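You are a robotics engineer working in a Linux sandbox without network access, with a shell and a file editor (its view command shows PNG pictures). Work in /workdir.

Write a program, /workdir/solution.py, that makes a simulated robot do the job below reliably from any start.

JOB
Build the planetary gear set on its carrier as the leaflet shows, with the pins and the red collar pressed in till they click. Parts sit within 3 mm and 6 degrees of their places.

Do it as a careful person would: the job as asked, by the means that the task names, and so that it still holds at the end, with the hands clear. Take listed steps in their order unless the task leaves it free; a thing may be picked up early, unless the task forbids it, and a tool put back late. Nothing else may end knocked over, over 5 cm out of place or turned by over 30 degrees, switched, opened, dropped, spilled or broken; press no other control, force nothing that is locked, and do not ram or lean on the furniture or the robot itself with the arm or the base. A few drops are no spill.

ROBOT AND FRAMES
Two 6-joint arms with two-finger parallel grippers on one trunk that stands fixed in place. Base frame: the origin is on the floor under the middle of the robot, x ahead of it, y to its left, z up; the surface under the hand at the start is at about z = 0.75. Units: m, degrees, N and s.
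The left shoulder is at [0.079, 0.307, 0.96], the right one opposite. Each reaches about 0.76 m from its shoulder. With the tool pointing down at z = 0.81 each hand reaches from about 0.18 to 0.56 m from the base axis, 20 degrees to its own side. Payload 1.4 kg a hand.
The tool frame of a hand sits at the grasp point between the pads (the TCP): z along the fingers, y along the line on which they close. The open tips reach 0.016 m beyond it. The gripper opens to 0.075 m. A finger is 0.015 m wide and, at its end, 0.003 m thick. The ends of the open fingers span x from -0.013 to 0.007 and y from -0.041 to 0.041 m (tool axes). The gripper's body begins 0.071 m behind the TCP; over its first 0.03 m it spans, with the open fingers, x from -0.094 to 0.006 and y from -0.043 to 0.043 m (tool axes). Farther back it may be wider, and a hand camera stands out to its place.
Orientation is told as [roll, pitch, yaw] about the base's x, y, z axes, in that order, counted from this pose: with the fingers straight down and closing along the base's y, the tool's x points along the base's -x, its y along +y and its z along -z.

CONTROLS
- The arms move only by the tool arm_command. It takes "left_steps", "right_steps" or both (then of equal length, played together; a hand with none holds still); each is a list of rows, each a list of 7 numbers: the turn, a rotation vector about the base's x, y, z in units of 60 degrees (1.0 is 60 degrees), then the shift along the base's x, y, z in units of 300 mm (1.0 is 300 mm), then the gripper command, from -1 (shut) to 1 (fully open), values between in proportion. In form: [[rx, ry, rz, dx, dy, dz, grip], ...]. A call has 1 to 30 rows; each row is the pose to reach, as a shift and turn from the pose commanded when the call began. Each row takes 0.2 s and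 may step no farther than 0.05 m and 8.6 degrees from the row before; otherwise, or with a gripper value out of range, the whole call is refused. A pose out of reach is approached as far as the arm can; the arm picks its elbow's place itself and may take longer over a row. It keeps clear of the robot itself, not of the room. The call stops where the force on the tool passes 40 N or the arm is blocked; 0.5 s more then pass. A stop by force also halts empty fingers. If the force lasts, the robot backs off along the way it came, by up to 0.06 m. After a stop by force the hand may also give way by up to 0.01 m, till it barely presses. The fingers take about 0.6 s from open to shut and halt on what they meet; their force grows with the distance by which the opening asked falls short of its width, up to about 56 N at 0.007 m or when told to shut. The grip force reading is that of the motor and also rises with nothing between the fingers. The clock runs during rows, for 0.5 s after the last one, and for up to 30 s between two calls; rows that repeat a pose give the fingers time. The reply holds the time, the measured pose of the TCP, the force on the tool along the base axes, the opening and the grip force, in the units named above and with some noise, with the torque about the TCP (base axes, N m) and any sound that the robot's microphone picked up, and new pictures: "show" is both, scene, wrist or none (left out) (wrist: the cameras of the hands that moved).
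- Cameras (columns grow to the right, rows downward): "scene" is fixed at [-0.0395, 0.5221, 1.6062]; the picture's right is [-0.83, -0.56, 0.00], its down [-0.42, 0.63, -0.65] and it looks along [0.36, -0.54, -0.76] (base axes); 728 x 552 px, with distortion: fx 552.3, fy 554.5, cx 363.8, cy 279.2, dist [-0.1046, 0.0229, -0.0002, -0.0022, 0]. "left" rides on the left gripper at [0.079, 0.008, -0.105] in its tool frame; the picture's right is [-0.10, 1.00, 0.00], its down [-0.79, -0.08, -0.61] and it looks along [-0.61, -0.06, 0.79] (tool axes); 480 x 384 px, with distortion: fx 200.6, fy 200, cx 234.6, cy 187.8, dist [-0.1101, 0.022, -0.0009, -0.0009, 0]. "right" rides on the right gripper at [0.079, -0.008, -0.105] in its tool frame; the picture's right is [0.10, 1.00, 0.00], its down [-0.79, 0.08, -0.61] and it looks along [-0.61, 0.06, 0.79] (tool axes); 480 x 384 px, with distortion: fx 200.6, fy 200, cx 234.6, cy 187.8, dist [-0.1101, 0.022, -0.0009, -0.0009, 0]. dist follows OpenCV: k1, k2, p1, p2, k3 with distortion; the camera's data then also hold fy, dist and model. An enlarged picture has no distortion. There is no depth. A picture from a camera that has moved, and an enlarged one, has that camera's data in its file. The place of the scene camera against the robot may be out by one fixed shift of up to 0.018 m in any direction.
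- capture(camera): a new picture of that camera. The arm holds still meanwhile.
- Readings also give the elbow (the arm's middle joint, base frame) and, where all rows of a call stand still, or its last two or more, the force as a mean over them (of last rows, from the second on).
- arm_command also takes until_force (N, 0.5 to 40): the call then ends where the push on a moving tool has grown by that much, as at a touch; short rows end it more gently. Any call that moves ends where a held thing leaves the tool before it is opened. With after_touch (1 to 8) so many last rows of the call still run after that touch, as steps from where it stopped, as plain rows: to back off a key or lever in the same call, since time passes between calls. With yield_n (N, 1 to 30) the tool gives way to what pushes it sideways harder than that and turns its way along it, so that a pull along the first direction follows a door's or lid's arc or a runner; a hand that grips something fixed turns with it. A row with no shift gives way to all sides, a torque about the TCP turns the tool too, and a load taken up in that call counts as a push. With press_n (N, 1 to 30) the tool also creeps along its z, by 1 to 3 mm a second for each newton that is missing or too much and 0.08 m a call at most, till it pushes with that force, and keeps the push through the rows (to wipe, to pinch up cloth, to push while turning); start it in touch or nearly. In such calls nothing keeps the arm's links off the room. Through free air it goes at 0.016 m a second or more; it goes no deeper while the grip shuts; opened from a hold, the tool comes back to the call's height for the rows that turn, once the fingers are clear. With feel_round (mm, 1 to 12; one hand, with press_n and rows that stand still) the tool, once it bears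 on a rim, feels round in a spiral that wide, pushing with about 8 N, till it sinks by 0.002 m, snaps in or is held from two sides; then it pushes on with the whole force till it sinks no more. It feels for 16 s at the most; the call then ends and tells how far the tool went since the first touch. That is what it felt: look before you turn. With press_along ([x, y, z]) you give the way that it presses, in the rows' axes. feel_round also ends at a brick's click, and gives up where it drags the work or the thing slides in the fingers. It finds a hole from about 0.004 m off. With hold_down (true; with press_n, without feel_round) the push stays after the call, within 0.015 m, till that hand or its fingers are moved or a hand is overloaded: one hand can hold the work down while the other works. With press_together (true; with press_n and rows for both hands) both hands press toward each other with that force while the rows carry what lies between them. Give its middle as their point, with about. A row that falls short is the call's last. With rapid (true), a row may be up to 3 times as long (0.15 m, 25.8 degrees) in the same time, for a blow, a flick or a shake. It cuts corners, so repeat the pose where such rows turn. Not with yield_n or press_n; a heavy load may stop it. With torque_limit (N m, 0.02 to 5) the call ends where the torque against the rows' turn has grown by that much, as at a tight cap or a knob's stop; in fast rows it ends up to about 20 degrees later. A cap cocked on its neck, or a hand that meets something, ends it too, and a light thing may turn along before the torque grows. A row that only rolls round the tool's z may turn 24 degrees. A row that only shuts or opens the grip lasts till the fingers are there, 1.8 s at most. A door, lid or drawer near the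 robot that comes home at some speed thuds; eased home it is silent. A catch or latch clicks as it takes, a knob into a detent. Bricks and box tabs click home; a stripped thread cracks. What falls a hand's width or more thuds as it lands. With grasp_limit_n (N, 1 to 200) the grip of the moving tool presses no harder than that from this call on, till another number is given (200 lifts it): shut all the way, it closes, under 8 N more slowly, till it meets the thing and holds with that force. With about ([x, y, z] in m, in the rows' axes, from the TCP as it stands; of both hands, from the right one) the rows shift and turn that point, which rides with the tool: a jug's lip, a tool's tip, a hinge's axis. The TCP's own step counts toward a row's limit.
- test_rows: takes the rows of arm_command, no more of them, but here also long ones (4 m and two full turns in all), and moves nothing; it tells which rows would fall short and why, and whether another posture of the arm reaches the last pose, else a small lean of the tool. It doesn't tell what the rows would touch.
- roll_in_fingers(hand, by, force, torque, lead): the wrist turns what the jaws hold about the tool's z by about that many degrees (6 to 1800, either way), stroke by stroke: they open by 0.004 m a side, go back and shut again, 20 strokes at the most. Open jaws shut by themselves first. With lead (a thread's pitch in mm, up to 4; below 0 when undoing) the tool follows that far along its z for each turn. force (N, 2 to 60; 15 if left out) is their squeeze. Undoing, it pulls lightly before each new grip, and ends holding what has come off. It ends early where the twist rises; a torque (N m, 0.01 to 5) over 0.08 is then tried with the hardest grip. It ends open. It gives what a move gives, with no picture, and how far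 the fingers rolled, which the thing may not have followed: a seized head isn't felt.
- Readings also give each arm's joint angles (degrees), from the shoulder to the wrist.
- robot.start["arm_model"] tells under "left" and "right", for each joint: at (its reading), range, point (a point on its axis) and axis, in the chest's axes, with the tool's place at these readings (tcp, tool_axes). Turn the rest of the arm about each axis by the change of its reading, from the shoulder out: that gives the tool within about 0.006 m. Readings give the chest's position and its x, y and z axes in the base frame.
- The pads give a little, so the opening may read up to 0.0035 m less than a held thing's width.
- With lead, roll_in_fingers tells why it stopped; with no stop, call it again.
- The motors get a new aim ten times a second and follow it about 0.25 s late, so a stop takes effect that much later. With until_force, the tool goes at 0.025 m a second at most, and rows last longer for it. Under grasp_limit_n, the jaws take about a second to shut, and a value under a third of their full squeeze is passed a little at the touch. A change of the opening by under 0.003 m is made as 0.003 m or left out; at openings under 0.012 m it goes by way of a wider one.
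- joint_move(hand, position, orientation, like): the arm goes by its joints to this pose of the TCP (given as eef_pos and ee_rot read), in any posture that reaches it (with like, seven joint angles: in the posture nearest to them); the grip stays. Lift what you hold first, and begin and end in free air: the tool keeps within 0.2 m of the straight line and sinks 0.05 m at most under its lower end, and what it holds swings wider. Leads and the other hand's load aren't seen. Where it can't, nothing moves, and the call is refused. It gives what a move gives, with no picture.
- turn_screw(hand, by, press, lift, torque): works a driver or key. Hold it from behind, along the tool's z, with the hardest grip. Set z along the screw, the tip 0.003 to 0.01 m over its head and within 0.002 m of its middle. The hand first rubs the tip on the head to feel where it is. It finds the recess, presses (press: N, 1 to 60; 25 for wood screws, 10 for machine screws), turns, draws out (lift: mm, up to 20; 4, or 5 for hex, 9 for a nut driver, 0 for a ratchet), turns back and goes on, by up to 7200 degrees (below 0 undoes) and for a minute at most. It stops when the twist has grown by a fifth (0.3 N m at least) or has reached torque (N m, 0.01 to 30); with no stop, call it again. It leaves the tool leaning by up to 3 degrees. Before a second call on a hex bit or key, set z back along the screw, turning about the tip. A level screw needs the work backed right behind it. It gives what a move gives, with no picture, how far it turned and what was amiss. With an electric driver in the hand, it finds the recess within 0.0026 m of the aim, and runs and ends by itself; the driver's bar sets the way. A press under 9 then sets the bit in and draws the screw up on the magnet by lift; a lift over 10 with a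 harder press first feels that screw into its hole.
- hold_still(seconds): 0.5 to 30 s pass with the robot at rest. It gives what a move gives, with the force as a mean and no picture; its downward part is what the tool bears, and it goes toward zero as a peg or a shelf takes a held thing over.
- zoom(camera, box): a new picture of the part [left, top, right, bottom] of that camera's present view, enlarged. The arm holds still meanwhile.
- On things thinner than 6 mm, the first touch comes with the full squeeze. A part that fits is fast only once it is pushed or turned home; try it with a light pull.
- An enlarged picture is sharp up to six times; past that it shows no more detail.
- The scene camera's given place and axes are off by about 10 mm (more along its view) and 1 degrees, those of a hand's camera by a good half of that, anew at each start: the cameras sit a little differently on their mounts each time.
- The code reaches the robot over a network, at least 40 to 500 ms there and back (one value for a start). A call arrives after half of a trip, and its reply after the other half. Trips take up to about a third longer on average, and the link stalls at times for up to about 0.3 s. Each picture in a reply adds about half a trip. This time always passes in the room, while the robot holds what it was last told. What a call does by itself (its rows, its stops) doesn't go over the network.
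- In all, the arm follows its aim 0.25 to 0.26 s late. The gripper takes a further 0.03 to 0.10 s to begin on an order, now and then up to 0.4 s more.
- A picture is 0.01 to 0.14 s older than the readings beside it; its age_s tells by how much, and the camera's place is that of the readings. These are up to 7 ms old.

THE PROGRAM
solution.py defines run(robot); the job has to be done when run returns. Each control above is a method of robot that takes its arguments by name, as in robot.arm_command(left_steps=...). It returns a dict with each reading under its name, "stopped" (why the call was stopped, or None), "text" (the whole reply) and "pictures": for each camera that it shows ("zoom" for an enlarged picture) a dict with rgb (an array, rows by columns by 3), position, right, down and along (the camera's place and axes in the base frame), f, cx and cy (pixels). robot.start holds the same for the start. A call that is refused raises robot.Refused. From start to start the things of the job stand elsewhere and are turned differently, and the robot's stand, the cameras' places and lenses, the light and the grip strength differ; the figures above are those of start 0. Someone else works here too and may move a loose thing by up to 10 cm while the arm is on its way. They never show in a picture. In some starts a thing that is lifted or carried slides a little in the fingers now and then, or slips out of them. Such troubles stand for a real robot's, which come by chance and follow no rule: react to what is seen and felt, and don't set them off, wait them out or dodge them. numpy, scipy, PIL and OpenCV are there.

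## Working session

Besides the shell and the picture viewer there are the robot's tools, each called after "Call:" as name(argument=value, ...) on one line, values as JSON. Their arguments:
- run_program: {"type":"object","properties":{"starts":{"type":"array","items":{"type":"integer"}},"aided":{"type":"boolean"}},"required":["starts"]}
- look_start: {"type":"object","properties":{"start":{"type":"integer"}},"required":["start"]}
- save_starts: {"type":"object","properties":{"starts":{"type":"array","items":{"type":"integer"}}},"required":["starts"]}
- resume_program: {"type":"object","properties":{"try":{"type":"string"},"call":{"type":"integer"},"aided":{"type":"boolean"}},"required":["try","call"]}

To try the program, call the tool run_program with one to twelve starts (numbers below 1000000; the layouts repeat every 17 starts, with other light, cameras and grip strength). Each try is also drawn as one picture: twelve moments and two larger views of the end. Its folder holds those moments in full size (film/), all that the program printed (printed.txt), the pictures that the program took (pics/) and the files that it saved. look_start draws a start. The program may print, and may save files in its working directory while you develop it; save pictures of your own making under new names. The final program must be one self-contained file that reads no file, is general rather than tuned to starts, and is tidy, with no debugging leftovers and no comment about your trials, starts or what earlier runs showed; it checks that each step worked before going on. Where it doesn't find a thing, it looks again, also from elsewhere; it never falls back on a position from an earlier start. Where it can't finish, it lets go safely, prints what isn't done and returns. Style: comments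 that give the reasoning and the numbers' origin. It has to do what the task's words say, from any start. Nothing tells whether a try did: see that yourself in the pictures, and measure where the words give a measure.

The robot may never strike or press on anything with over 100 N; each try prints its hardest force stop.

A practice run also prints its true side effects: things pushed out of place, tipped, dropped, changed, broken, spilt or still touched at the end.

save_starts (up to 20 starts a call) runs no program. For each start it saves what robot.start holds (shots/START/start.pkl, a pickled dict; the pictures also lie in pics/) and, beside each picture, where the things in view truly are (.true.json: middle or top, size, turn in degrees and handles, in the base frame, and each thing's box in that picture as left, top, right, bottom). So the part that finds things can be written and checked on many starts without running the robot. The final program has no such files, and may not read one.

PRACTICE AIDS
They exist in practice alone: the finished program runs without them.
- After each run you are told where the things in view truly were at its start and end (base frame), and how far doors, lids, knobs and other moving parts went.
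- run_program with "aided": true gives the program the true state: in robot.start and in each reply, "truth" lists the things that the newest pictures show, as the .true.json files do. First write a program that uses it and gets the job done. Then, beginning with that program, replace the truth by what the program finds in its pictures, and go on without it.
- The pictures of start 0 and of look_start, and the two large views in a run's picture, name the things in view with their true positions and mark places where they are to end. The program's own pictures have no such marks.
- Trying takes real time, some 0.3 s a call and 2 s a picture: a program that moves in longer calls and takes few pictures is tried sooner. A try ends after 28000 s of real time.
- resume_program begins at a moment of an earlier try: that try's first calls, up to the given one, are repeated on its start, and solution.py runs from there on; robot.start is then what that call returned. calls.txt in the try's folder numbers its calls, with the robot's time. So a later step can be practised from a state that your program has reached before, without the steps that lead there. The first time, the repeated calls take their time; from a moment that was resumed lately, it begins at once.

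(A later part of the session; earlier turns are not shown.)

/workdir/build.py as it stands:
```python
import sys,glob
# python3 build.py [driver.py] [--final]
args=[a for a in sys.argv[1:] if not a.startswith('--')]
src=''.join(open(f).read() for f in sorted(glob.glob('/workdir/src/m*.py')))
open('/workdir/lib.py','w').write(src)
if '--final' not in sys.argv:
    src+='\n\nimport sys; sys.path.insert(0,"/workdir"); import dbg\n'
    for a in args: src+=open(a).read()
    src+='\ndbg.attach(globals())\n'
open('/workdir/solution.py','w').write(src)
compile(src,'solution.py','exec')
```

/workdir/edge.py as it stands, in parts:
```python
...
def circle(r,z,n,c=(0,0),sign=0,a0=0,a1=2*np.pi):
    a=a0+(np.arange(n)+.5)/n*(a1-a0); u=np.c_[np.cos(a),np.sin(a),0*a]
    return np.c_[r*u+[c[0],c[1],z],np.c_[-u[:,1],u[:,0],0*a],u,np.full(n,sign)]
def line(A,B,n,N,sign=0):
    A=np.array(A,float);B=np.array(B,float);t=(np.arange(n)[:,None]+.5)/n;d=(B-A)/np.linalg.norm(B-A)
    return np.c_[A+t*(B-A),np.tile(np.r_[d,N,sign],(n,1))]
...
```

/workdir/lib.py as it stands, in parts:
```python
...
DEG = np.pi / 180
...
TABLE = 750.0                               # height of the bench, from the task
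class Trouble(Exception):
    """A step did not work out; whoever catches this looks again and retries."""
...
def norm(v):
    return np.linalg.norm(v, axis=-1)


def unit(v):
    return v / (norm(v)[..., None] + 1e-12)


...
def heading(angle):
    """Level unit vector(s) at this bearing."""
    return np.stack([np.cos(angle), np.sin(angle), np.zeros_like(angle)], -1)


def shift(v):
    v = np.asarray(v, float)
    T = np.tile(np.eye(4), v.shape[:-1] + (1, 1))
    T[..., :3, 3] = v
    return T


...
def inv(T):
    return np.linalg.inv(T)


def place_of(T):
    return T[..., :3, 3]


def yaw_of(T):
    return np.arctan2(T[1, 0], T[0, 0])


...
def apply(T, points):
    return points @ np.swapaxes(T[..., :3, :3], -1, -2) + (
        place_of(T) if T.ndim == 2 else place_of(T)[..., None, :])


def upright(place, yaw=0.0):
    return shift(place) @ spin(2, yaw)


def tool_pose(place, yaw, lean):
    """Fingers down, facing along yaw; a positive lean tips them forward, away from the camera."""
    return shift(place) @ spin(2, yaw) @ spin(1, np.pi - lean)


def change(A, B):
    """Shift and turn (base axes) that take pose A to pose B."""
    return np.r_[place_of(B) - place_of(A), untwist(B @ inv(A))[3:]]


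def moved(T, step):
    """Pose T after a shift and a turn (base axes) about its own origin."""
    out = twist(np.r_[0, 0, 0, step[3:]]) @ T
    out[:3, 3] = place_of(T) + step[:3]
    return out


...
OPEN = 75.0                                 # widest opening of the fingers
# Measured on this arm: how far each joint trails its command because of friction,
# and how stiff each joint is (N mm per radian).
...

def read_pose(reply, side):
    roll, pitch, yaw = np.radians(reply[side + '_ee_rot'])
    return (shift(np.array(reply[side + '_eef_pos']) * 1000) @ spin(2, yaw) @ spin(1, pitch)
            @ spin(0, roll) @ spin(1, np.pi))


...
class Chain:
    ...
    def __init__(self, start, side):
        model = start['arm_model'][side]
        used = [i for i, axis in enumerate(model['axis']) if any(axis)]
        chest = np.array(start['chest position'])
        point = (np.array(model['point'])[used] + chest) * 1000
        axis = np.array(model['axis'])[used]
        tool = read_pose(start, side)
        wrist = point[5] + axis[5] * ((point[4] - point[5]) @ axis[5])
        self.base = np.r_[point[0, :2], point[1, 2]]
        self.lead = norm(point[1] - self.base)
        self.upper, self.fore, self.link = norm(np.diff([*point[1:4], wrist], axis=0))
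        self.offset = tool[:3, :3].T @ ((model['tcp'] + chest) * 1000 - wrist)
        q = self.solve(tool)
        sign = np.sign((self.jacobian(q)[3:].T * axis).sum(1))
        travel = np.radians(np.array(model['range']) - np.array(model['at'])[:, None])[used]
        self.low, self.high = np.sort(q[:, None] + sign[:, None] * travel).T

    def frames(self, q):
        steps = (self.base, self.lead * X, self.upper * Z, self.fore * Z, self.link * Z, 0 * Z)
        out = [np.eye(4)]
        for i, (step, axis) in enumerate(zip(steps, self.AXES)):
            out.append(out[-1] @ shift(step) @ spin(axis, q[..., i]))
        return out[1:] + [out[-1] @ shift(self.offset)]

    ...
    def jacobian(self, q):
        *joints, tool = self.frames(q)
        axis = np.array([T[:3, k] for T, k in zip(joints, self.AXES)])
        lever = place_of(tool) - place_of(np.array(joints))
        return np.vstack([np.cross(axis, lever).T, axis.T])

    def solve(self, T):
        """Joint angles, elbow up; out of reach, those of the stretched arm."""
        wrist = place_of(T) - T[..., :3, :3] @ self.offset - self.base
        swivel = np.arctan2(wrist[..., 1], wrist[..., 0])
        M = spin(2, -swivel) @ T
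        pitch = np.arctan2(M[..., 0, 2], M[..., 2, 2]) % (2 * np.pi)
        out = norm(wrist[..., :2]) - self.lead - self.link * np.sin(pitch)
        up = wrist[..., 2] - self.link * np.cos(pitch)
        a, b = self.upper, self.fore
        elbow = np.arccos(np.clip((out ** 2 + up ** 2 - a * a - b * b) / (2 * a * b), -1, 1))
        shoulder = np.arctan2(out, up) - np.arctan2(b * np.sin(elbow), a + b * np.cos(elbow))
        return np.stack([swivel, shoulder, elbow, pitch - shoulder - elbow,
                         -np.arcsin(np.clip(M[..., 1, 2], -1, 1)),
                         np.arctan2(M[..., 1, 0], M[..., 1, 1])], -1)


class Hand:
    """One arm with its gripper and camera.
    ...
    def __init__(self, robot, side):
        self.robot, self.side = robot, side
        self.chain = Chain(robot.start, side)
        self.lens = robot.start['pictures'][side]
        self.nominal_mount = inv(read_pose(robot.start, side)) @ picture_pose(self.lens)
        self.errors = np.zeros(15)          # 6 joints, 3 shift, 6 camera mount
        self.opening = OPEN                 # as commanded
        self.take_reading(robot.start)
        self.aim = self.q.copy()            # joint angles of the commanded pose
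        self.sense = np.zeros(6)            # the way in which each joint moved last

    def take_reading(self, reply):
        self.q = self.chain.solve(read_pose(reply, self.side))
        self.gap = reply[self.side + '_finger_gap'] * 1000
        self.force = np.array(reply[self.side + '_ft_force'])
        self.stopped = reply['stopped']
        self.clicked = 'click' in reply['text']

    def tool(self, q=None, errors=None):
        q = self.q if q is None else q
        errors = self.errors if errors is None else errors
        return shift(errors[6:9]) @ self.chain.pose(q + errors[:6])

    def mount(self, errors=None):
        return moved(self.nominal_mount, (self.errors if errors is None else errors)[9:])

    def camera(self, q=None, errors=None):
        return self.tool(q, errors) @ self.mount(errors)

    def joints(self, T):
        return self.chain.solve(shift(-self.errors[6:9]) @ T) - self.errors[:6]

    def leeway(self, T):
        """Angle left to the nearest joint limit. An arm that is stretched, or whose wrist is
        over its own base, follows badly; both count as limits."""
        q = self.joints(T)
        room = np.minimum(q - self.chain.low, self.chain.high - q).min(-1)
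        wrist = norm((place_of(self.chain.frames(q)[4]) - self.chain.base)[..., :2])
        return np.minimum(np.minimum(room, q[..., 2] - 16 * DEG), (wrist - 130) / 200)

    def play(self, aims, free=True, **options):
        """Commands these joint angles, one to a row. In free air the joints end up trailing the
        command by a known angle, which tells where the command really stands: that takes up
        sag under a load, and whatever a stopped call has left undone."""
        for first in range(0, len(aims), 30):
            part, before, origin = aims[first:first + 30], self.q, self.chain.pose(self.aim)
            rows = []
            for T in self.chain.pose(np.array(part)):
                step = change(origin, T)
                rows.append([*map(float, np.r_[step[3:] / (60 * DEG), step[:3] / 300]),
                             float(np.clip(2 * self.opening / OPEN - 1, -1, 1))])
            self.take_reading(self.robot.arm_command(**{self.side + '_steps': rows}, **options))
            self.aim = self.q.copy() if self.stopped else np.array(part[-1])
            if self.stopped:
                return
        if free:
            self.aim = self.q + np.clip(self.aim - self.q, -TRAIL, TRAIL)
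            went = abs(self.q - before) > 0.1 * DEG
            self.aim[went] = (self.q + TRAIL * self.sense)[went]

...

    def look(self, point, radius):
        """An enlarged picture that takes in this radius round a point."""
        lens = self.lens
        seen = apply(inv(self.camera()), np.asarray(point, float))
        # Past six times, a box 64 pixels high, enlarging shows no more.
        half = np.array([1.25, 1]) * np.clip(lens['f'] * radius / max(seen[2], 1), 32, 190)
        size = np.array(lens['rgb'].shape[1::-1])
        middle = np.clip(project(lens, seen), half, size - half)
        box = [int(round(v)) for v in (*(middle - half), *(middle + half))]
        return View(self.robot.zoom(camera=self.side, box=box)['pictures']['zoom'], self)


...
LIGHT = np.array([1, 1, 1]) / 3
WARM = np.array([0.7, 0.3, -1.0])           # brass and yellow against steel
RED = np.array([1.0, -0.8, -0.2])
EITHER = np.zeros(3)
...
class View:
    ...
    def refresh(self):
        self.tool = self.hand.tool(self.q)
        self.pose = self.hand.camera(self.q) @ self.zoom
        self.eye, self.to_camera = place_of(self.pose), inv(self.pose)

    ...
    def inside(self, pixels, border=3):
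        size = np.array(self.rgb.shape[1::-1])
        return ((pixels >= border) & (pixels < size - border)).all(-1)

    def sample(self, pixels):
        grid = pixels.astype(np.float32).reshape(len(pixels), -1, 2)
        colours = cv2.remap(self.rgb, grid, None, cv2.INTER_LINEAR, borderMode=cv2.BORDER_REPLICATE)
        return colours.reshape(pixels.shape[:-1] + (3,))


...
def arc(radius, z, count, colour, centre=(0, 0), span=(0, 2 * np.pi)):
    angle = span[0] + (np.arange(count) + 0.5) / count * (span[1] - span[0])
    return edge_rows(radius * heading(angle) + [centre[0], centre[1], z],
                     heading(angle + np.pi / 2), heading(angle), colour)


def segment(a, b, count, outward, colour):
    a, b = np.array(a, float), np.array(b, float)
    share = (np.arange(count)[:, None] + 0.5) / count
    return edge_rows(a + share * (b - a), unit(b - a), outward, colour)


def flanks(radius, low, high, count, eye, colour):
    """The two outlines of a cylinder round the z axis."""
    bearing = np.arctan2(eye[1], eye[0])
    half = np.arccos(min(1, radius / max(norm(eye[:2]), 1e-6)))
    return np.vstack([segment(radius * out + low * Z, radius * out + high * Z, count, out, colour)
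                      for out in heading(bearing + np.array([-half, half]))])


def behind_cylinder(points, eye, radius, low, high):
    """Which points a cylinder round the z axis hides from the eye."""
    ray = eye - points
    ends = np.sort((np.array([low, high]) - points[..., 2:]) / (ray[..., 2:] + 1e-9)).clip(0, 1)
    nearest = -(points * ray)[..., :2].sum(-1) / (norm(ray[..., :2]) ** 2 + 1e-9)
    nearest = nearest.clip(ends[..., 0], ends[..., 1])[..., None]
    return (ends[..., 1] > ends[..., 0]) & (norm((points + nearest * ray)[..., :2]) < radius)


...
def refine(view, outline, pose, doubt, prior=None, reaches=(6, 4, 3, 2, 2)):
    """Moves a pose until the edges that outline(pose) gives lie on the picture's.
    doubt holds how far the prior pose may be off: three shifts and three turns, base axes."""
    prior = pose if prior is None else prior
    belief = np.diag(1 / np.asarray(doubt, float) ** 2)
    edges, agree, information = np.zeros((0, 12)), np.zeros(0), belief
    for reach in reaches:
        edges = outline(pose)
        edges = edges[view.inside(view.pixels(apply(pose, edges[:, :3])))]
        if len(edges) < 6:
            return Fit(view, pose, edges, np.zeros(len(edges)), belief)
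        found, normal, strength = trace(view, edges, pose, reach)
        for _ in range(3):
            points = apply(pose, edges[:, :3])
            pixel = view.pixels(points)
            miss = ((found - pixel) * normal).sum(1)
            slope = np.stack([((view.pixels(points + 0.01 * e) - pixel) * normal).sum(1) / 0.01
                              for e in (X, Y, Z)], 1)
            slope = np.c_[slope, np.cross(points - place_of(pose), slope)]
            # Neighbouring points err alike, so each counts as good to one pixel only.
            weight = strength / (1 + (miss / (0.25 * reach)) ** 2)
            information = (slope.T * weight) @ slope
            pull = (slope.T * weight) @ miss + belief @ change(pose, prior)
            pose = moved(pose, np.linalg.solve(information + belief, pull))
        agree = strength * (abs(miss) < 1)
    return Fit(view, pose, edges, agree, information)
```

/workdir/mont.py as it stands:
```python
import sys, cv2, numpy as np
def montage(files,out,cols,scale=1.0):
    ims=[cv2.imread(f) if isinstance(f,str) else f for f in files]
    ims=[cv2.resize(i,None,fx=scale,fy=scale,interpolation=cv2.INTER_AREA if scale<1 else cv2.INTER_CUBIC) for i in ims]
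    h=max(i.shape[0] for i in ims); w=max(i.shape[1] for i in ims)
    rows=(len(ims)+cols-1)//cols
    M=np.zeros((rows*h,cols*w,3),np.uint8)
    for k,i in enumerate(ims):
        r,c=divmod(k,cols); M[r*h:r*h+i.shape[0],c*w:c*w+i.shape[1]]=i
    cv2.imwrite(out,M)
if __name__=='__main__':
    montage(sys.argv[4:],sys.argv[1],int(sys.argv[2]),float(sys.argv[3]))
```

```bash
cd /workdir && python3 - <<'E'
s=open('src/m2_arm.py').read()
a=s.index('# Measured on this arm');b=s.index('def read_pose')
s=s[:a]+'''# Stiffness of the joints in N mm per radian, from how far they yield under a known push.
STIFFNESS = np.array([75e3, 75e3, 75e3, 9.5e3, 9.5e3, 9.5e3])


'''+s[b:]
s=s.replace("self.lead = norm(point[1] - self.base)","self.crank = norm(point[1] - self.base)").replace("self.lead * X","self.crank * X").replace("- self.lead - self.link","- self.crank - self.link")
s=s.replace("        self.sense = np.zeros(6)            # the way in which each joint moved last\n","        self.lead = np.zeros(6)             # what the command adds to make up for friction and sag\n")
a=s.index('    def play(self');b=s.index('    def look(self')
s=s[:a]+'''    def command_for(self, q):
        """Joint angles to command so that the soft arm comes to rest at q."""
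        q = self.chain.solve(moved(self.chain.pose(q), self.lead))
        return np.clip(q, self.chain.low + 0.5 * DEG, self.chain.high - 0.5 * DEG)

    def play(self, aims, **options):
        """Commands these joint angles, one to a row, with rows filled in wherever a step would
        pass the robot's limit of 50 mm or 8.6 degrees."""
        todo = [self.aim]
        for aim in aims:
            poses = self.chain.pose(np.linspace(todo[-1], aim, 5))
            step = np.max([norm(change(A, B).reshape(2, 3)) for A, B in zip(poses, poses[1:])], 0)
            count = int(max(4 * step / [44, 7.6 * DEG])) + 1
            todo += list(np.linspace(todo[-1], aim, count + 1)[1:])
        grip = float(np.clip(2 * self.opening / OPEN - 1, -1, 1))
        for first in range(1, len(todo), 30):
            part, origin = np.array(todo[first:first + 30]), self.chain.pose(self.aim)
            steps = [change(origin, T) for T in self.chain.pose(part)]
            rows = [[*(step[3:] / (60 * DEG)).tolist(), *(step[:3] / 300).tolist(), grip]
                    for step in steps]
            self.take_reading(self.robot.arm_command(**{self.side + '_steps': rows}, **options))
            if self.stopped:                # the robot then commands the pose it has got to
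                self.aim, self.lead = self.q.copy(), np.zeros(6)
                return
            self.aim = part[-1]

    def follow(self, path, pace=1.0):
        """Runs along a path of joint angles, easing in and out so that the soft arm doesn't swing.
        At pace 1 a row averages 22 mm or 4 degrees."""
        path = np.array([self.aim] + [self.command_for(q) for q in path])
        poses = self.chain.pose(path)
        steps = np.array([norm(change(A, B).reshape(2, 3)) for A, B in zip(poses, poses[1:])])
        length = np.r_[0, np.cumsum((steps / [22, 4 * DEG]).max(1) + 1e-9)]
        count = int(length[-1] / pace) + 2
        eased = (1 - np.cos(np.pi * np.arange(1, count + 1) / count)) / 2 * length[-1]
        self.play(np.transpose([np.interp(eased, length, column) for column in path.T]))

    def go(self, goal, pace=0.5):
        """Moves the tool along a straight line."""
        start = self.tool()
        step = change(start, goal)
        count = int(max(norm(step[:3]) / 10, norm(step[3:]) / (5 * DEG))) + 1
        self.follow([self.joints(moved(start, step * (k + 1) / count)) for k in range(count)], pace)

    def correct(self, goal, axes=(1, 1, 1)):
        """Adds part of the present miss to the lead; all of it would overshoot, because friction
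        lets go in jerks. The robot itself leaves turns under half a degree undone."""
        miss = change(self.tool(), goal)
        miss[:3] *= axes
        miss[3:] *= norm(miss[3:]) > 0.6 * DEG
        limit = np.r_[[30] * 3, [10 * DEG] * 3]
        self.lead = np.clip(self.lead + 0.65 * miss, -limit, limit)

    def settle(self, goal, within=0.7, tries=6):
        """Nudges the tool until the readings put it at the goal."""
        for _ in range(tries):
            miss = change(self.tool(), goal)
            if norm(miss[:3] * [1, 1, 0.6]) < within and norm(miss[3:]) < 0.9 * DEG:
                break
            self.correct(goal)
            self.go(goal)

    def push(self, goal, force, rows=4):
        """Bears down at the goal with this force (N). Just commanding a lower pose would also
        shove sideways, so each joint is bent by what it yields under the wanted force."""
        q = self.joints(goal)
        bend = self.chain.jacobian(q)[:3].T @ (-force * Z) / STIFFNESS
        self.play(np.linspace(self.aim, self.command_for(q + bend), rows + 1)[1:])

    def grip(self, opening, force=200):
        self.opening = opening
        self.play([self.aim] * 2, grasp_limit_n=force)

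'''+s[b:]
open('src/m2_arm.py','w').write(s)

s=open('src/m3_vision.py').read()
s=s.replace('''    def sample(self, pixels):''','''    def behind_fingers(self, points, margin=0.5):
        """Which points a finger hides. Each is a wedge, bounded by five planes in tool axes."""
        points, eye = apply(inv(self.tool), points), place_of(self.hand.mount())
        hidden = False
        for side in (-1, 1):
            normals = np.array([X, Z, [-1, 0, 1.1], -side * Y, [0, side, 0.28]])
            offsets = np.array([6.5, 16, 24, -self.gap / 2, self.gap / 2 + 7.5]) + margin
            slack, rate = offsets - points @ normals.T, (eye - points) @ normals.T
            hit = slack / np.where(abs(rate) < 1e-9, 1e-9, rate)
            enter = np.where(rate < 0, hit, 0).max(-1).clip(0)
            hidden = hidden | (enter < np.where(rate >= 0, hit, 1).min(-1).clip(max=1))
        return hidden

    def sample(self, pixels):''')
s=s.replace('''def behind_cylinder(''','''def silhouette(profile, count, eye, colour):
    """Outline of a turned, convex body; profile lists its (radius, z) corners from the bottom up.
    A corner is on the outline where one face beside it is turned to the eye and the other not."""
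    faces = unit(np.diff([(0, profile[0][1]), *profile, (0, profile[-1][1])], axis=0))
    parts = []
    for k, (radius, z) in enumerate(profile):
        rim = arc(radius, z, count, colour)
        below, above = (rim[:, 6:9] * dz - Z * dr for dr, dz in faces[k:k + 2])
        ray = eye - rim[:, :3]
        rim[:, 6:9] = unit(below + above)
        parts.append(rim[(below * ray).sum(1) * (above * ray).sum(1) < 0])
        if k and profile[k - 1][0] == radius:
            low = profile[k - 1][1]
            parts.append(flanks(radius, low, z, int((z - low) / 2), eye, colour))
    return np.vstack(parts)


def behind_cylinder(''')
s=s.replace("agree = strength * (abs(miss) < 1)","agree = strength * (abs(miss) < max(1, 0.2 * norm(slope[:, :3]).max()))")
s+='''

def search(view, outline, poses, reach, level=False, count=1):
    """Slides the edges of each pose up to reach across the picture, in a level plane or in one
    that faces the camera. Gives the best places as (score from 0 to 1, pose)."""
    tables = [outline(pose) for pose in poses]
    if min(map(len, tables)) < 6:
        return []
    middle = apply(poses[0], tables[0][:, :3]).mean(0)
    normal = Z if level else unit(view.eye - middle)
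    first = X if level else unit(np.cross(view.pose[:3, 1], normal))
    axes = np.array([first, np.cross(normal, first)])
    cell = max(0.4, reach / 250)

    def flatten(points):
        ray = points - view.eye
        onto = view.eye + ray * ((middle - view.eye) @ normal / (ray @ normal))[:, None]
        return (onto - middle) @ axes.T / cell

    half = int(max(abs(flatten(apply(T, E[:, :3]))).max() for T, E in zip(poses, tables))) + 2
    span = int(reach / cell)
    ticks = np.arange(-span - half, span + half + 1) * cell
    pixels = view.pixels(middle + np.stack(np.meshgrid(ticks, ticks), -1) @ axes)
    patch = cv2.GaussianBlur(view.sample(pixels), (0, 0), 1.3)
    seen = view.inside(pixels)[..., None]
    fields, scores = {}, []
    for pose, edges in zip(poses, tables):
        spot = flatten(apply(pose, edges[:, :3]))
        across = unit(flatten(apply(pose, edges[:, :3] + 0.1 * edges[:, 3:6])) - spot)[:, ::-1]
        across *= [1, -1]
        outward = flatten(apply(pose, edges[:, :3] + 0.1 * edges[:, 6:9])) - spot
        across *= -np.sign((across * outward).sum(1))[:, None]
        score = 0
        for colour in np.unique(edges[:, 9:], axis=0):
            signed, rows = colour.any(), (edges[:, 9:] == colour).all(1)
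            if tuple(colour) not in fields:
                grey = patch @ (colour if signed else LIGHT).astype(np.float32)
                slope = np.dstack([cv2.Sobel(grey, -1, 1, 0), cv2.Sobel(grey, -1, 0, 1)])
                slope *= seen / (norm(slope)[..., None] + 16)   # strong and faint edges count alike
                fields[tuple(colour)] = slope if signed else doubled(slope)
            kernel = np.zeros((2 * half + 1, 2 * half + 1, 2), np.float32)
            column, row = (spot[rows].round().astype(int) + half).T
            np.add.at(kernel, (row, column), across[rows] if signed else doubled(across[rows]))
            score = score + cv2.matchTemplate(fields[tuple(colour)], kernel, cv2.TM_CCORR)
        scores.append(score / len(edges))
    best, which, found = np.max(scores, 0), np.argmax(scores, 0), []
    for _ in range(count):
        row, column = np.unravel_index(best.argmax(), best.shape)
        offset = (np.array([column, row]) - span) * cell @ axes
        found.append((best[row, column], shift(offset) @ poses[which[row, column]]))
        cv2.circle(best, (int(column), int(row)), int(min(reach / 4, 12) / cell), -1.0, -1)
    return found


def doubled(v):
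    """Vectors at twice their angle, which makes opposite slopes the same."""
    x, y = v[..., 0], v[..., 1]
    return np.stack([x * x - y * y, 2 * x * y], -1) / (norm(v)[..., None] + 1e-6)
'''
open('src/m3_vision.py','w').write(s)
E
cat > src/m4_parts.py <<'E'


# --------------------------------------------------------------------- parts
#
# Sizes are those of the set, measured in enlarged pictures. The gears have module 2.5, with 12,
# 16 and 40 teeth. A part's frame has z along its axis and its origin in the lower face; that of
# the carrier lies in the top of the disc.

DISC = 32.0                                 # top of the carrier's disc above the bench
ORBIT = 35.0                                # from the post to each pin: half of 2.5 * (12 + 16)
HOLES = ORBIT * heading(np.arange(4) * np.pi / 2)


class Shape:
    """radius and height give the cylinder round the part; period is the turn after which its
    edges repeat, or None where they are round."""

    def __init__(self, name, radius, height, edges, period=None):
        self.name, self.radius, self.height = name, radius, height
        self.edges, self.period = edges, period


def carrier_edges(eye):
    notch, parts = 4.47 * DEG, []
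    for angle in np.arange(16) * np.pi / 8:
        land = (angle + notch + 0.01, angle + np.pi / 8 - notch - 0.01)
        parts += [arc(63.6, 0, 5, LIGHT, span=land),
                  arc(60, 0, 3, LIGHT, span=(angle - notch + 0.015, angle + notch - 0.015))]
        for side in (-1, 1):
            out = heading(angle + side * notch)
            parts.append(segment(60.6 * out, 63 * out, 2, side * np.cross(out, Z), LIGHT))
    flat = np.vstack(parts + [arc(7, 0, 20, -LIGHT, hole) for hole in HOLES])
    return np.vstack([flat[~behind_cylinder(flat[:, :3], eye, 9, 0.5, 36)],
                      arc(4.8, 35.1, 24, LIGHT), flanks(8, 3, 22, 10, eye, EITHER),
                      flanks(6, 28, 33, 3, eye, EITHER)])


def pin_edges(eye):
    return silhouette([(5.2, 0), (6, 0.8), (6, 35.2), (5.2, 36)], 24, eye, LIGHT)


def bearing_edges(eye):
    return np.vstack([arc(16.3, 4, 48, LIGHT), arc(8.5, 4, 28, -LIGHT)])


def sun_edges(eye):
    root = arc(16.6, 16, 48, LIGHT)
    return np.vstack([root[~behind_cylinder(root[:, :3], eye, 13, 16.1, 22)],
                      arc(9.7, 22, 32, WARM)])


def pinion_edges(eye):
    return np.vstack([arc(11.6, 20, 48, LIGHT), arc(8.1, 20, 32, WARM)])


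def ring_edges(eye):
    return np.vstack([arc(59, 20, 100, EITHER), arc(53.1, 20, 100, -LIGHT)])


def star_edges(eye):
    parts = [arc(12.9, 5, 32, -LIGHT)]
    for k, hole in enumerate(HOLES):
        angle = k * np.pi / 2
        parts += [arc(6.5, 5, 16, -LIGHT, hole),
                  arc(11, 5, 14, LIGHT, hole, (angle - np.pi / 2, angle + np.pi / 2))]
    return np.vstack(parts)


def collar_edges(eye):
    return silhouette([(16.5, 0), (18, 1.5), (18, 10.5), (16.5, 12)], 56, eye, RED)


CARRIER = Shape('carrier', 64, 35, carrier_edges, np.pi / 2)
PIN = Shape('pin', 6, 36, pin_edges)
BEARING = Shape('bearing', 16.5, 4, bearing_edges)
SUN = Shape('centre gear', 22, 22, sun_edges)
PINION = Shape('pinion', 16.5, 20, pinion_edges)
RING = Shape('ring gear', 59, 20, ring_edges)
STAR = Shape('star plate', 46, 5, star_edges, np.pi / 2)
COLLAR = Shape('collar', 18, 12, collar_edges)


class Part:
    def __init__(self, shape, pose):
        self.shape, self.pose = shape, pose
        self.seated = False

    @property
    def middle(self):
        return apply(self.pose, self.shape.height / 2 * Z)


def hand_hull(opening, camera):
    """Points on the outside of a hand, in tool axes: fingers, body, wrist and camera."""
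    depth = np.r_[16:-9:-6, -16:-72:-11]
    stations = [-71, -39, -24, -4, 16]
    back = np.interp(depth, stations, [-94, -75, -50, -26, -6])
    thick = np.interp(depth, stations, [20, 20, 14, 7, 3])
    points = [(x, side * (opening / 2 + y), z)
              for z, x_back, y_out in zip(depth, back, thick)
              for x in np.linspace(x_back, 6, int((6 - x_back) / (7 if z > -9 else 14)) + 2)
              for y in (0, y_out * (1 if x > -30 else 0.4)) for side in (-1, 1)]
    points += [(x, y, z) for x in np.linspace(-94, 6, 6) for y in np.linspace(-48, 48, 6)
               for z in (-71, -101)]
    points += [(-44 + 45 * np.cos(a), 45 * np.sin(a), z)
               for a in np.arange(8) * np.pi / 4 for z in (-135, -175, -215, -255)]
    cube = np.stack(np.meshgrid(*[[-14, 0, 14]] * 3), -1).reshape(-1, 3)
    return np.vstack([points, apply(camera, cube - 8 * Z)])
E
cat > d1.py <<'E'
import pickle
def run(robot):
    log=[]
    for side,s in(('left',1),('right',-1)):
        H=Hand(robot,side)
        for y in (440,250,60) if s>0 else (-90,-250,-420):
            for x,yaw,lean,aims in((330,-s*60,10,[(230,0)]),(400,0,5,[(400,0)]),(430,0,30,[(560,0),(720,0)])):
                if x==330 and abs(y)<100: yaw=-s*90
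                T=tool_pose([x,y+(yaw*1.3 if x==330 else 0),950],yaw*DEG,lean*DEG)
                if H.leeway(T)<0: print('no',side,x,y,np.degrees(H.joints(T)).round());continue
                H.follow(np.linspace(H.q,H.joints(T),8))
                for ax,_ in aims:
                    v=H.look([ax,y,755],115 if ax<500 else 85);log.append((side,H.q,H.gap,v.lens))
        H.follow(np.linspace(H.q,H.joints(tool_pose([260,s*420,980],s*30*DEG,15*DEG)),8))
    pickle.dump((robot.start,log),open('log.pkl','wb'))
E
python3 build.py d1.py
```

```text
(no output)
```

Call:
run_program(starts=[16])

```text
start 16: the program ran to its end; ended at 77 s after 44 calls; force stops 0; side effects: none; picture: runs/014_start16/film.png
truly, at the start (base frame, m): needle thrust bearing middle [0.315, -0.151, 0.761], turned -89.0 degrees; centre gear middle [0.259, -0.322, 0.761], turned 3.0 degrees; planet pinion middle [0.388, -0.209, 0.76], turned 119.0 degrees; planet pinion middle [0.566, 0.262, 0.76], turned 137.0 degrees; planet pinion middle [0.495, 0.102, 0.76], turned 46.0 degrees; planet pinion middle [0.361, 0.293, 0.76], turned 111.0 degrees; ring gear middle [0.402, -0.366, 0.76], turned 147.0 degrees; star plate middle [0.305, -0.044, 0.764], turned -45.0 degrees; pinion pin middle [0.412, 0.078, 0.756], turned -65.0 degrees; pinion pin middle [0.395, 0.156, 0.756], turned 170.0 degrees; pinion pin middle [0.552, 0.147, 0.756], turned 104.0 degrees; lock collar middle [0.244, -0.39, 0.756], turned 139.0 degrees; bore plug middle [0.31, 0.406, 0.76], turned -90.0 degrees; bore plug middle [0.31, 0.458, 0.76], turned -90.0 degrees; bore plug middle [0.31, 0.354, 0.76], turned -90.0 degrees; retaining bar middle [0.385, 0.435, 0.764], turned -90.0 degrees
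truly, at the end (base frame, m): needle thrust bearing middle [0.315, -0.151, 0.761], turned -89.0 degrees; centre gear middle [0.259, -0.322, 0.761], turned 3.0 degrees; planet pinion middle [0.388, -0.209, 0.76], turned 119.0 degrees; planet pinion middle [0.495, 0.102, 0.76], turned 46.0 degrees; planet pinion middle [0.361, 0.293, 0.76], turned 111.0 degrees; ring gear middle [0.402, -0.366, 0.76], turned 147.0 degrees; star plate middle [0.305, -0.044, 0.764], turned -45.0 degrees; pinion pin middle [0.412, 0.078, 0.756], turned -65.0 degrees; pinion pin middle [0.395, 0.156, 0.756], turned 170.0 degrees; pinion pin middle [0.552, 0.147, 0.756], turned 104.0 degrees; lock collar middle [0.244, -0.39, 0.756], turned 139.0 degrees; bore plug middle [0.31, 0.406, 0.76], turned -90.0 degrees; bore plug middle [0.31, 0.458, 0.76], turned -90.0 degrees; bore plug middle [0.31, 0.354, 0.76], turned -90.0 degrees; bore plug middle [0.31, 0.51, 0.76], turned -90.0 degrees; retaining bar middle [0.385, 0.435, 0.764], turned -90.0 degrees
```

```bash
cd /workdir && python3 mont.py v/a.png 7 0.55 runs/014_start16/pics/*zoom.png
```

```text
(no output)
```

View /workdir/v/a.png

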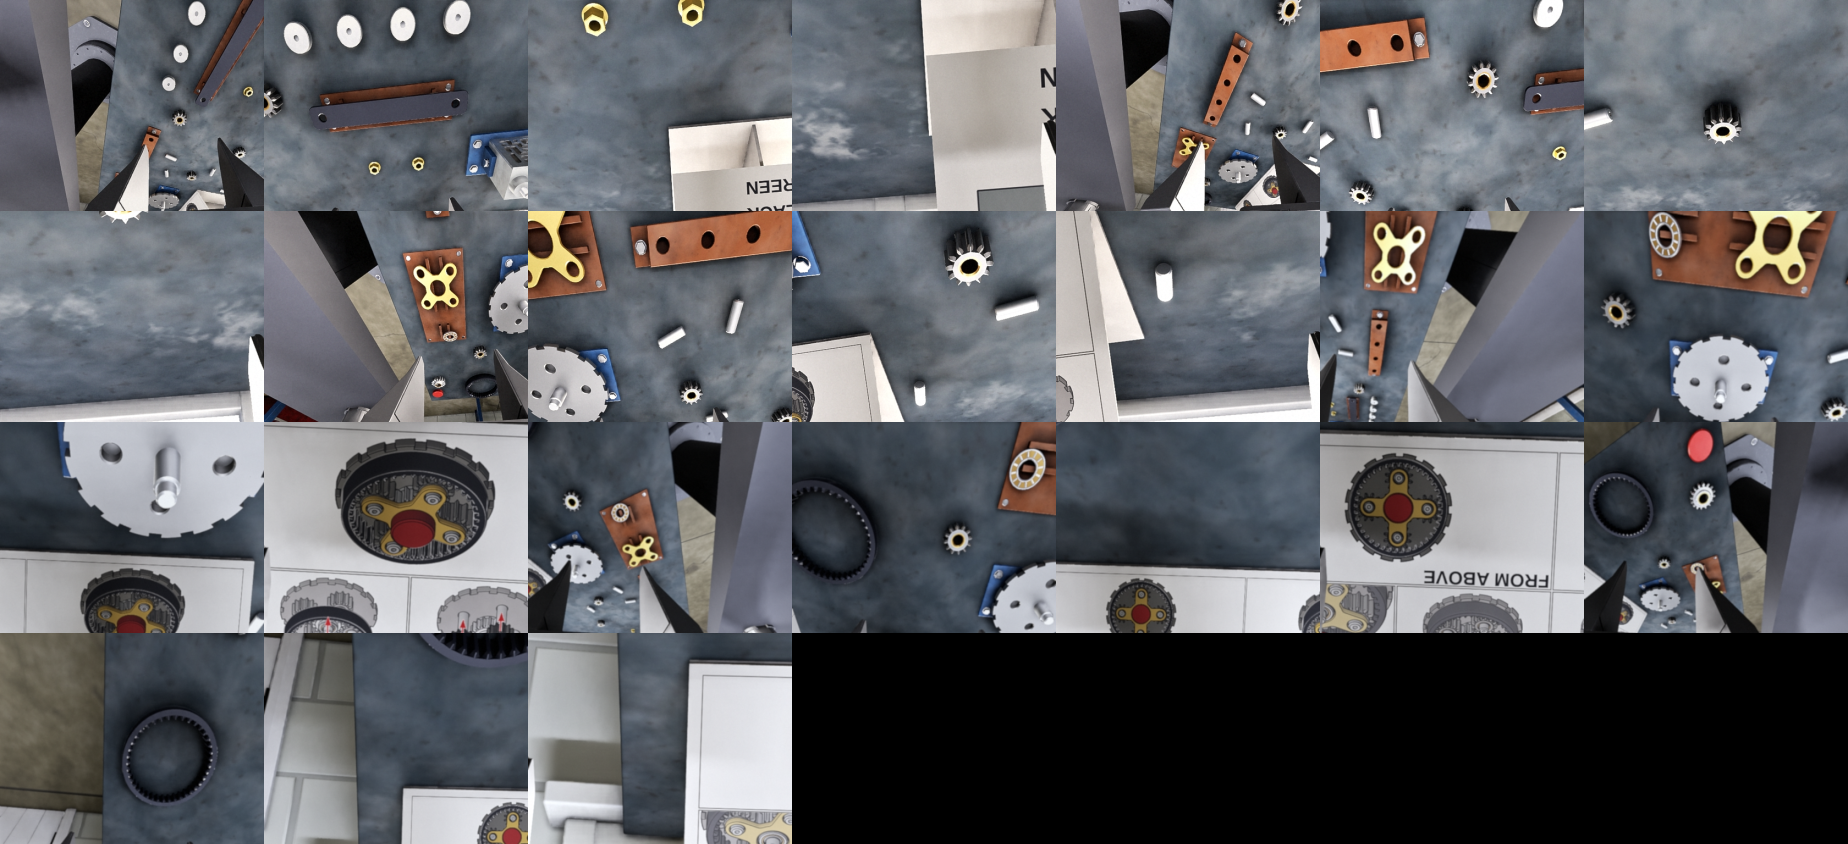

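```bash
cd /workdir && python3 - <<'E'
import json,glob
for s in range(17):
    for f in sorted(glob.glob(f'/workdir/shots/{s}/**/*.true.json',recursive=True)):
        for t in json.load(open(f))['things']:
            if 'leaflet' in t['name'] and s<9: print(s,{k:v for k,v in t.items() if k!='box'})
s=open('src/m4_parts.py').read()
s=s.replace('''    """radius and height give the cylinder round the part; period is the turn after which its
    edges repeat, or None where they are round."""

    def __init__(self, name, radius, height, edges, period=None):
        self.name, self.radius, self.height = name, radius, height
        self.edges, self.period = edges, period
''','''    """solids are the cylinders (radius, from z, to z) that enclose the part."""

    def __init__(self, name, edges, *solids):
        self.name, self.edges, self.solids = name, edges, solids
        self.radius, self.height = solids[0][0], solids[-1][2]
''')
a=s.index("CARRIER = Shape");b=s.index("class Part")
s=s[:a]+'''CARRIER = Shape('carrier', carrier_edges, (64, -DISC, 0), (8, 0, 26), (6, 26, 35))
PIN = Shape('pin', pin_edges, (6, 0, 36))
BEARING = Shape('bearing', bearing_edges, (16.5, 0, 4))
SUN = Shape('centre gear', sun_edges, (22, 0, 16), (12.4, 16, 22))
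PINION = Shape('pinion', pinion_edges, (16.5, 0, 20))
RING = Shape('ring gear', ring_edges, (59, 0, 20))
STAR = Shape('star plate', star_edges, (46, 0, 5))
COLLAR = Shape('collar', collar_edges, (18, 0, 12))


'''+s[b:]
s=s.replace('''        return apply(self.pose, self.shape.height / 2 * Z)
''','''        return apply(self.pose, self.shape.height / 2 * Z)

    def rims(self):
        """For each solid, points round its two ends."""
        return [apply(self.pose, np.vstack([arc(radius, z, 24, EITHER)[:, :3] for z in ends]))
                for radius, *ends in self.shape.solids]

    def hides(self, points, eye):
        back = inv(self.pose)
        points, eye = apply(back, points), apply(back, eye)
        return np.any([behind_cylinder(points, eye, radius + 0.6, low + 0.5, high - 0.5)
                       for radius, low, high in self.shape.solids], 0)
''')
open('src/m4_parts.py','w').write(s)
E
cat > src/m5_bench.py <<'E'


# --------------------------------------------------------------------- bench

PLATFORM = np.array([185.0, 440.0, 875.0])  # front, half width and top of the robot's own plate


def behind_platform(points, eye):
    """Which points on the bench the robot's plate hides from an eye above it."""
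    share = (PLATFORM[2] - points[..., 2:]) / np.maximum(eye[..., 2:] - points[..., 2:], 1)
    crossing = points + share.clip(0, 1) * (eye - points)
    return ((np.minimum(crossing[..., 0], points[..., 0] + 25) < PLATFORM[0])
            & (abs(crossing[..., 1]) < PLATFORM[1]))


def disc(radius):
    return cv2.getStructuringElement(cv2.MORPH_ELLIPSE, (2 * radius + 1,) * 2)


class Bench:
    """The parts that are known, and a map of the heights of everything else."""
    CELL = 2.0

    def __init__(self):
        x, y = np.meshgrid(np.arange(-100, 1000, self.CELL), np.arange(-720, 780, self.CELL),
                           indexing='ij')
        self.spots = np.dstack([x, y, np.full_like(x, TABLE)])
        self.parts = []
        # Until the bench has been seen, all of it counts as crowded, and its back as tall.
        self.clutter = np.clip((x - 490) * 2.3, 70, 290).astype(np.float32)
        self.bare = np.zeros(x.shape, bool)

    def cells(self, points):
        index = np.rint((points[..., :2] - self.spots[0, 0, :2]) / self.CELL).astype(int)
        return tuple(np.moveaxis(index.clip(0, np.array(self.bare.shape) - 1), -1, 0))

    def footprint(self, points):
        mask = np.zeros(self.bare.shape, np.uint8)
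        corners = np.stack(self.cells(points)[::-1], -1).astype(np.int32)
        return cv2.fillConvexPoly(mask, cv2.convexHull(corners), 1) > 0

    def relief(self, without=(), margin=2):
        """A function that tells how far points are above whatever lies within margin of them."""
        height = self.clutter + np.float32(TABLE)
        for part in self.parts:
            if part not in without:
                for rim in part.rims():
                    mask = self.footprint(rim)
                    height[mask] = np.maximum(height[mask], rim[:, 2].max())
        height[(abs(self.spots[..., :2]) < PLATFORM[:2]).all(-1)] = PLATFORM[2]
        height = cv2.dilate(height, disc(int(margin / self.CELL)))
        return lambda points: points[..., 2] - height[self.cells(points)]

    def outline(self, view, shape, without=(), colour=None):
        """A function that gives the edges of a shape which this view would show at a pose."""
        def visible(pose):
            edges = shape.edges(apply(inv(pose), view.eye))
            points = apply(pose, edges[:, :3])
            hidden = view.behind_fingers(points)
            for part in self.parts:
                if part not in without and norm(part.middle - place_of(pose)) < 160:
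                    hidden |= part.hides(points, view.eye)
            if colour is not None:
                edges[:, 9:] = colour
            return edges[~hidden]
        return visible
E
cat > src/m6_worker.py <<'E'


# ------------------------------------------------------ moving over the bench

def grid(*axes):
    """All combinations of the values, as one flat array for each axis."""
    return [values.ravel() for values in np.meshgrid(*axes, indexing='ij')]


class Worker(Hand):
    """A hand that knows the bench and what it is holding."""

    def __init__(self, robot, side, bench):
        super().__init__(robot, side)
        self.bench = bench
        self.held, self.in_hand = None, None    # a part, and its pose in tool axes
        self.outward = np.sign(self.chain.base[1])

    def bearing(self, point):
        return np.arctan2(*(point - self.chain.base)[1::-1])

    def hull(self, opening=None):
        points = hand_hull(self.gap if opening is None else opening, self.mount())
        if self.held:
            points = np.vstack([points, *Part(self.held.shape, self.in_hand).rims()])
        return points

    def raised(self, q, height):
        """Joint angles with the tool lifted to this height, as nearly as the arm can."""
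        T = self.tool(q)
        q = self.joints(shift(max(0, height - T[2, 3]) * Z) @ T)
        low = self.chain.low + 2 * DEG
        low[2] = 16 * DEG
        return np.clip(q, low, self.chain.high - 2 * DEG)

    def travel(self, goal):
        """Goes to a pose by the joints, over everything in the way but no higher than need be,
        so that a part that is lost hasn't far to fall."""
        above, hull = self.bench.relief([self.held], margin=10), self.hull()
        ends = np.array([self.q, self.joints(goal)])
        lowest, best = self.tool(ends)[:, 2, 3].min(), None
        for height in lowest + np.r_[0:100:10, 100:301:25]:
            first, last = (self.raised(q, height) for q in ends)
            across = np.linspace(first, last, int(abs(last - first).max() / (2 * DEG)) + 2)
            room = above(apply(self.tool(across), hull)).min()
            if best is None or room > best[0] + 1:
                best = room, across
            if room >= 10:
                break
        self.follow([*best[1][::3], best[1][-1], ends[1]])
        if self.stopped:
            raise Trouble('the %s hand was stopped: %s' % (self.side, self.stopped))

    def park(self):
        self.travel(tool_pose([270, 430 * self.outward, 970], 30 * DEG * self.outward, 15 * DEG))

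    def viewpoints(self, point, distance):
        """Free poses from which the camera sees a point ahead of the fingers, the steepest and
        nearest first."""
        yaw, lean, side, stretch = grid(np.arange(-120, 121, 20) * DEG, np.arange(-10, 56, 8) * DEG,
                                        [-0.4, 0, 0.4], [1, 1.25, 1.6, 2])
        T = tool_pose(np.zeros(3), yaw + self.bearing(point), lean)
        # 0.45 up in the picture is midway between its upper border and the fingertips.
        ray = unit(np.c_[side, np.full_like(side, -0.45), np.ones_like(side)])
        seen = apply(self.mount(), ray * (distance * stretch)[:, None])
        T[:, :3, 3] = point - np.einsum('nij,nj->ni', T[:, :3, :3], seen)
        eye = place_of(T @ self.mount())
        usable = (self.leeway(T) > 4 * DEG) & ~behind_platform(point, eye - 40 * X)
        T, eye, stretch, side = T[usable], eye[usable], stretch[usable], side[usable]
        above = self.bench.relief([self.held], margin=16)
        sight = point + np.linspace(0.25, 1, 8)[:, None] * (eye - point)[:, None]
        free = (above(apply(T, self.hull())).min(1) > 20) & (above(sight).min(1) > -10)
        cost = (np.arccos(unit(eye - point)[:, 2]) / (25 * DEG)) ** 2 + 5 * np.log(stretch)
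        cost += abs(side) + norm(self.joints(T) - self.q) / 2
        return T[free][np.argsort(cost[free])]

    def inspect(self, point, radius, distance, choice=0):
        """Goes to where a point is seen well and takes a picture; None if there is no such place.
        A higher choice looks from another side."""
        poses = self.viewpoints(point, distance)
        if not len(poses):
            return None
        self.travel(spread_out(poses[:60], self.joints(poses[:60]), choice + 1)[-1])
        return self.look(point, radius)


def spread_out(things, places, count):
    """The first thing, and then each time the one farthest from those already chosen."""
    chosen = [0]
    while len(chosen) < count:
        chosen.append(norm(places[:, None] - places[chosen]).min(1).argmax())
    return things[chosen]
E
cat > src/m7_survey.py <<'E'


# ------------------------------------------------------- survey and calibration

FLAT = np.array([1e-3] * 3)


def on_bench(place, yaw=0.0, height=0.0):
    return upright([place[0], place[1], TABLE + height], yaw)


def sweep(hand):
    """Overlapping pictures of this hand's half of the bench, as far as either arm reaches."""
    views = []
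    rows = (60, 250, 440) if hand.outward > 0 else (-100, -260, -410)
    for k, y in enumerate(rows):
        for x in (250, 400, 550, 700)[::(-1) ** k]:
            view = hand.inspect(np.array([x, y, TABLE + 10]), 100, 300)
            if view:
                views.append(view)
    return views


def find_carrier(bench, view, place, reach, yaws):
    outline = bench.outline(view, CARRIER, bench.parts)
    poses = [on_bench(place, yaw, DISC) for yaw in yaws]
    fits = [refine(view, outline, pose, [30, 30, 30, 0.1, 0.1, 0.1], reaches=(10, 6, 4, 3, 2, 2))
            for score, pose in search(view, outline, poses, reach, level=True) if score > 0.2]
    return fits[0] if fits and fits[0].support > 0.6 and len(fits[0].edges) > 120 else None


def calibrate(hand, fits, carrier, finger_shift=None):
    """Sets the hand's errors so that all its pictures show the carrier at one place, level."""
    q = np.array([fit.view.q for fit in fits])
    seen = [fit.view.zoom @ fit.view.to_camera @ fit.pose for fit in fits]
    # Likely sizes of the errors, from the task's description of arms and cameras.
    likely = np.r_[[1 * DEG] * 3, [3 * DEG] * 3, [15] * 3, [6] * 3, [0.5 * DEG] * 3]

    def misses(scaled):
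        cameras = hand.camera(q, scaled * likely)
        out = [change(carrier.pose, camera @ T) / np.r_[[0.5] * 3, [0.15 * DEG] * 3]
               for camera, T in zip(cameras, seen)]
        if finger_shift is not None:
            out.append(((scaled * likely)[9:12] - finger_shift) / 0.3)
        return np.concatenate(out + [scaled])

    result = least_squares(misses, hand.errors / likely, loss='soft_l1', f_scale=2)
    hand.errors = result.x * likely
    return result.fun[:6 * len(fits)].reshape(-1, 6)


def set_up(hand, bench, carrier):
    """Looks at the carrier from well spread postures and calibrates the hand on it."""
    place = place_of(carrier.pose)
    poses = hand.viewpoints(place, 220)
    poses = poses[:max(12, len(poses) * 2 // 3)]
    fits = []
    for pose in spread_out(poses, hand.joints(poses), 7):
        hand.travel(pose)
        view = hand.look(place, 85 if fits else 105)
        fit = find_carrier(bench, view, place, 50, yaw_of(carrier.pose) + np.arange(-8, 9, 4) * DEG)
        if fit:
            fits.append(fit)
            calibrate(hand, fits, carrier)
            for fit in fits:
                seen = fit.view.to_camera @ fit.pose
                fit.view.refresh()
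                fit.pose = fit.view.pose @ seen
    return fits
E
cat > dbg.py <<'E'
import pickle,numpy as np,cv2,time
def dumpviews(views): return [(v.hand.side,v.q,v.gap,v.lens) for v in views]
def attach(G): pass
E
cat > d1.py <<'E'
import pickle,time
def run(robot):
    bench=Bench();hands=[Worker(robot,s,bench) for s in('left','right')];views=[];t=time.process_time()
    truth={}
    for h in hands[::-1]: h.park()
    for h in hands: views+=sweep(h);h.park()
    t1=time.process_time();best=None
    for v in views:
        mid=v.eye+v.pose[:3,2]*(TABLE+DISC-v.eye[2])/v.pose[2,2]
        if abs(mid[1])>200 or not 330<mid[0]<650: continue
        f=find_carrier(bench,v,mid,130,np.arange(-45,45,7.5)*DEG)
        if f and(not best or f.agree.sum()>best.agree.sum()):best=f
    out=dict(start=robot.start,views=dbg.dumpviews(views));t2=time.process_time()
    if best:
        carrier=Part(CARRIER,on_bench(place_of(best.pose),yaw_of(best.pose),DISC));bench.parts.append(carrier);out['carrier']=carrier.pose
        for h in hands:
            fits=set_up(h,bench,carrier)
            fv=[h.look(apply(h.tool(),8*Z),42)]
            h.travel(h.viewpoints(place_of(carrier.pose),220)[0]);fv.append(h.look(apply(h.tool(),8*Z),42))
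            out[h.side]=dict(views=dbg.dumpviews([f.view for f in fits]),seen=[f.view.to_camera@f.pose for f in fits],errors=h.errors,fingers=dbg.dumpviews(fv));h.park()
    print(len(views),best and [len(out[h.side]['seen']) for h in hands],np.diff([t,t1,t2,time.process_time()]).round(1))
    pickle.dump(out,open('log.pkl','wb'))
E
python3 build.py d1.py
```

```text
6 {'name': 'leaflet', 'centre': [0.711, -0.015, 0.883], 'size': [0.42, 0.193, 0.265], 'yaw': -89.0, 'tilt': 0, 'foot_top_z': [0.75, 1.015]}
6 {'name': 'leaflet', 'centre': [0.711, -0.015, 0.883], 'size': [0.42, 0.193, 0.265], 'yaw': -89.0, 'tilt': 0, 'foot_top_z': [0.75, 1.015]}
6 {'name': 'leaflet', 'centre': [0.711, -0.015, 0.883], 'size': [0.42, 0.193, 0.265], 'yaw': -89.0, 'tilt': 0, 'foot_top_z': [0.75, 1.015]}
```

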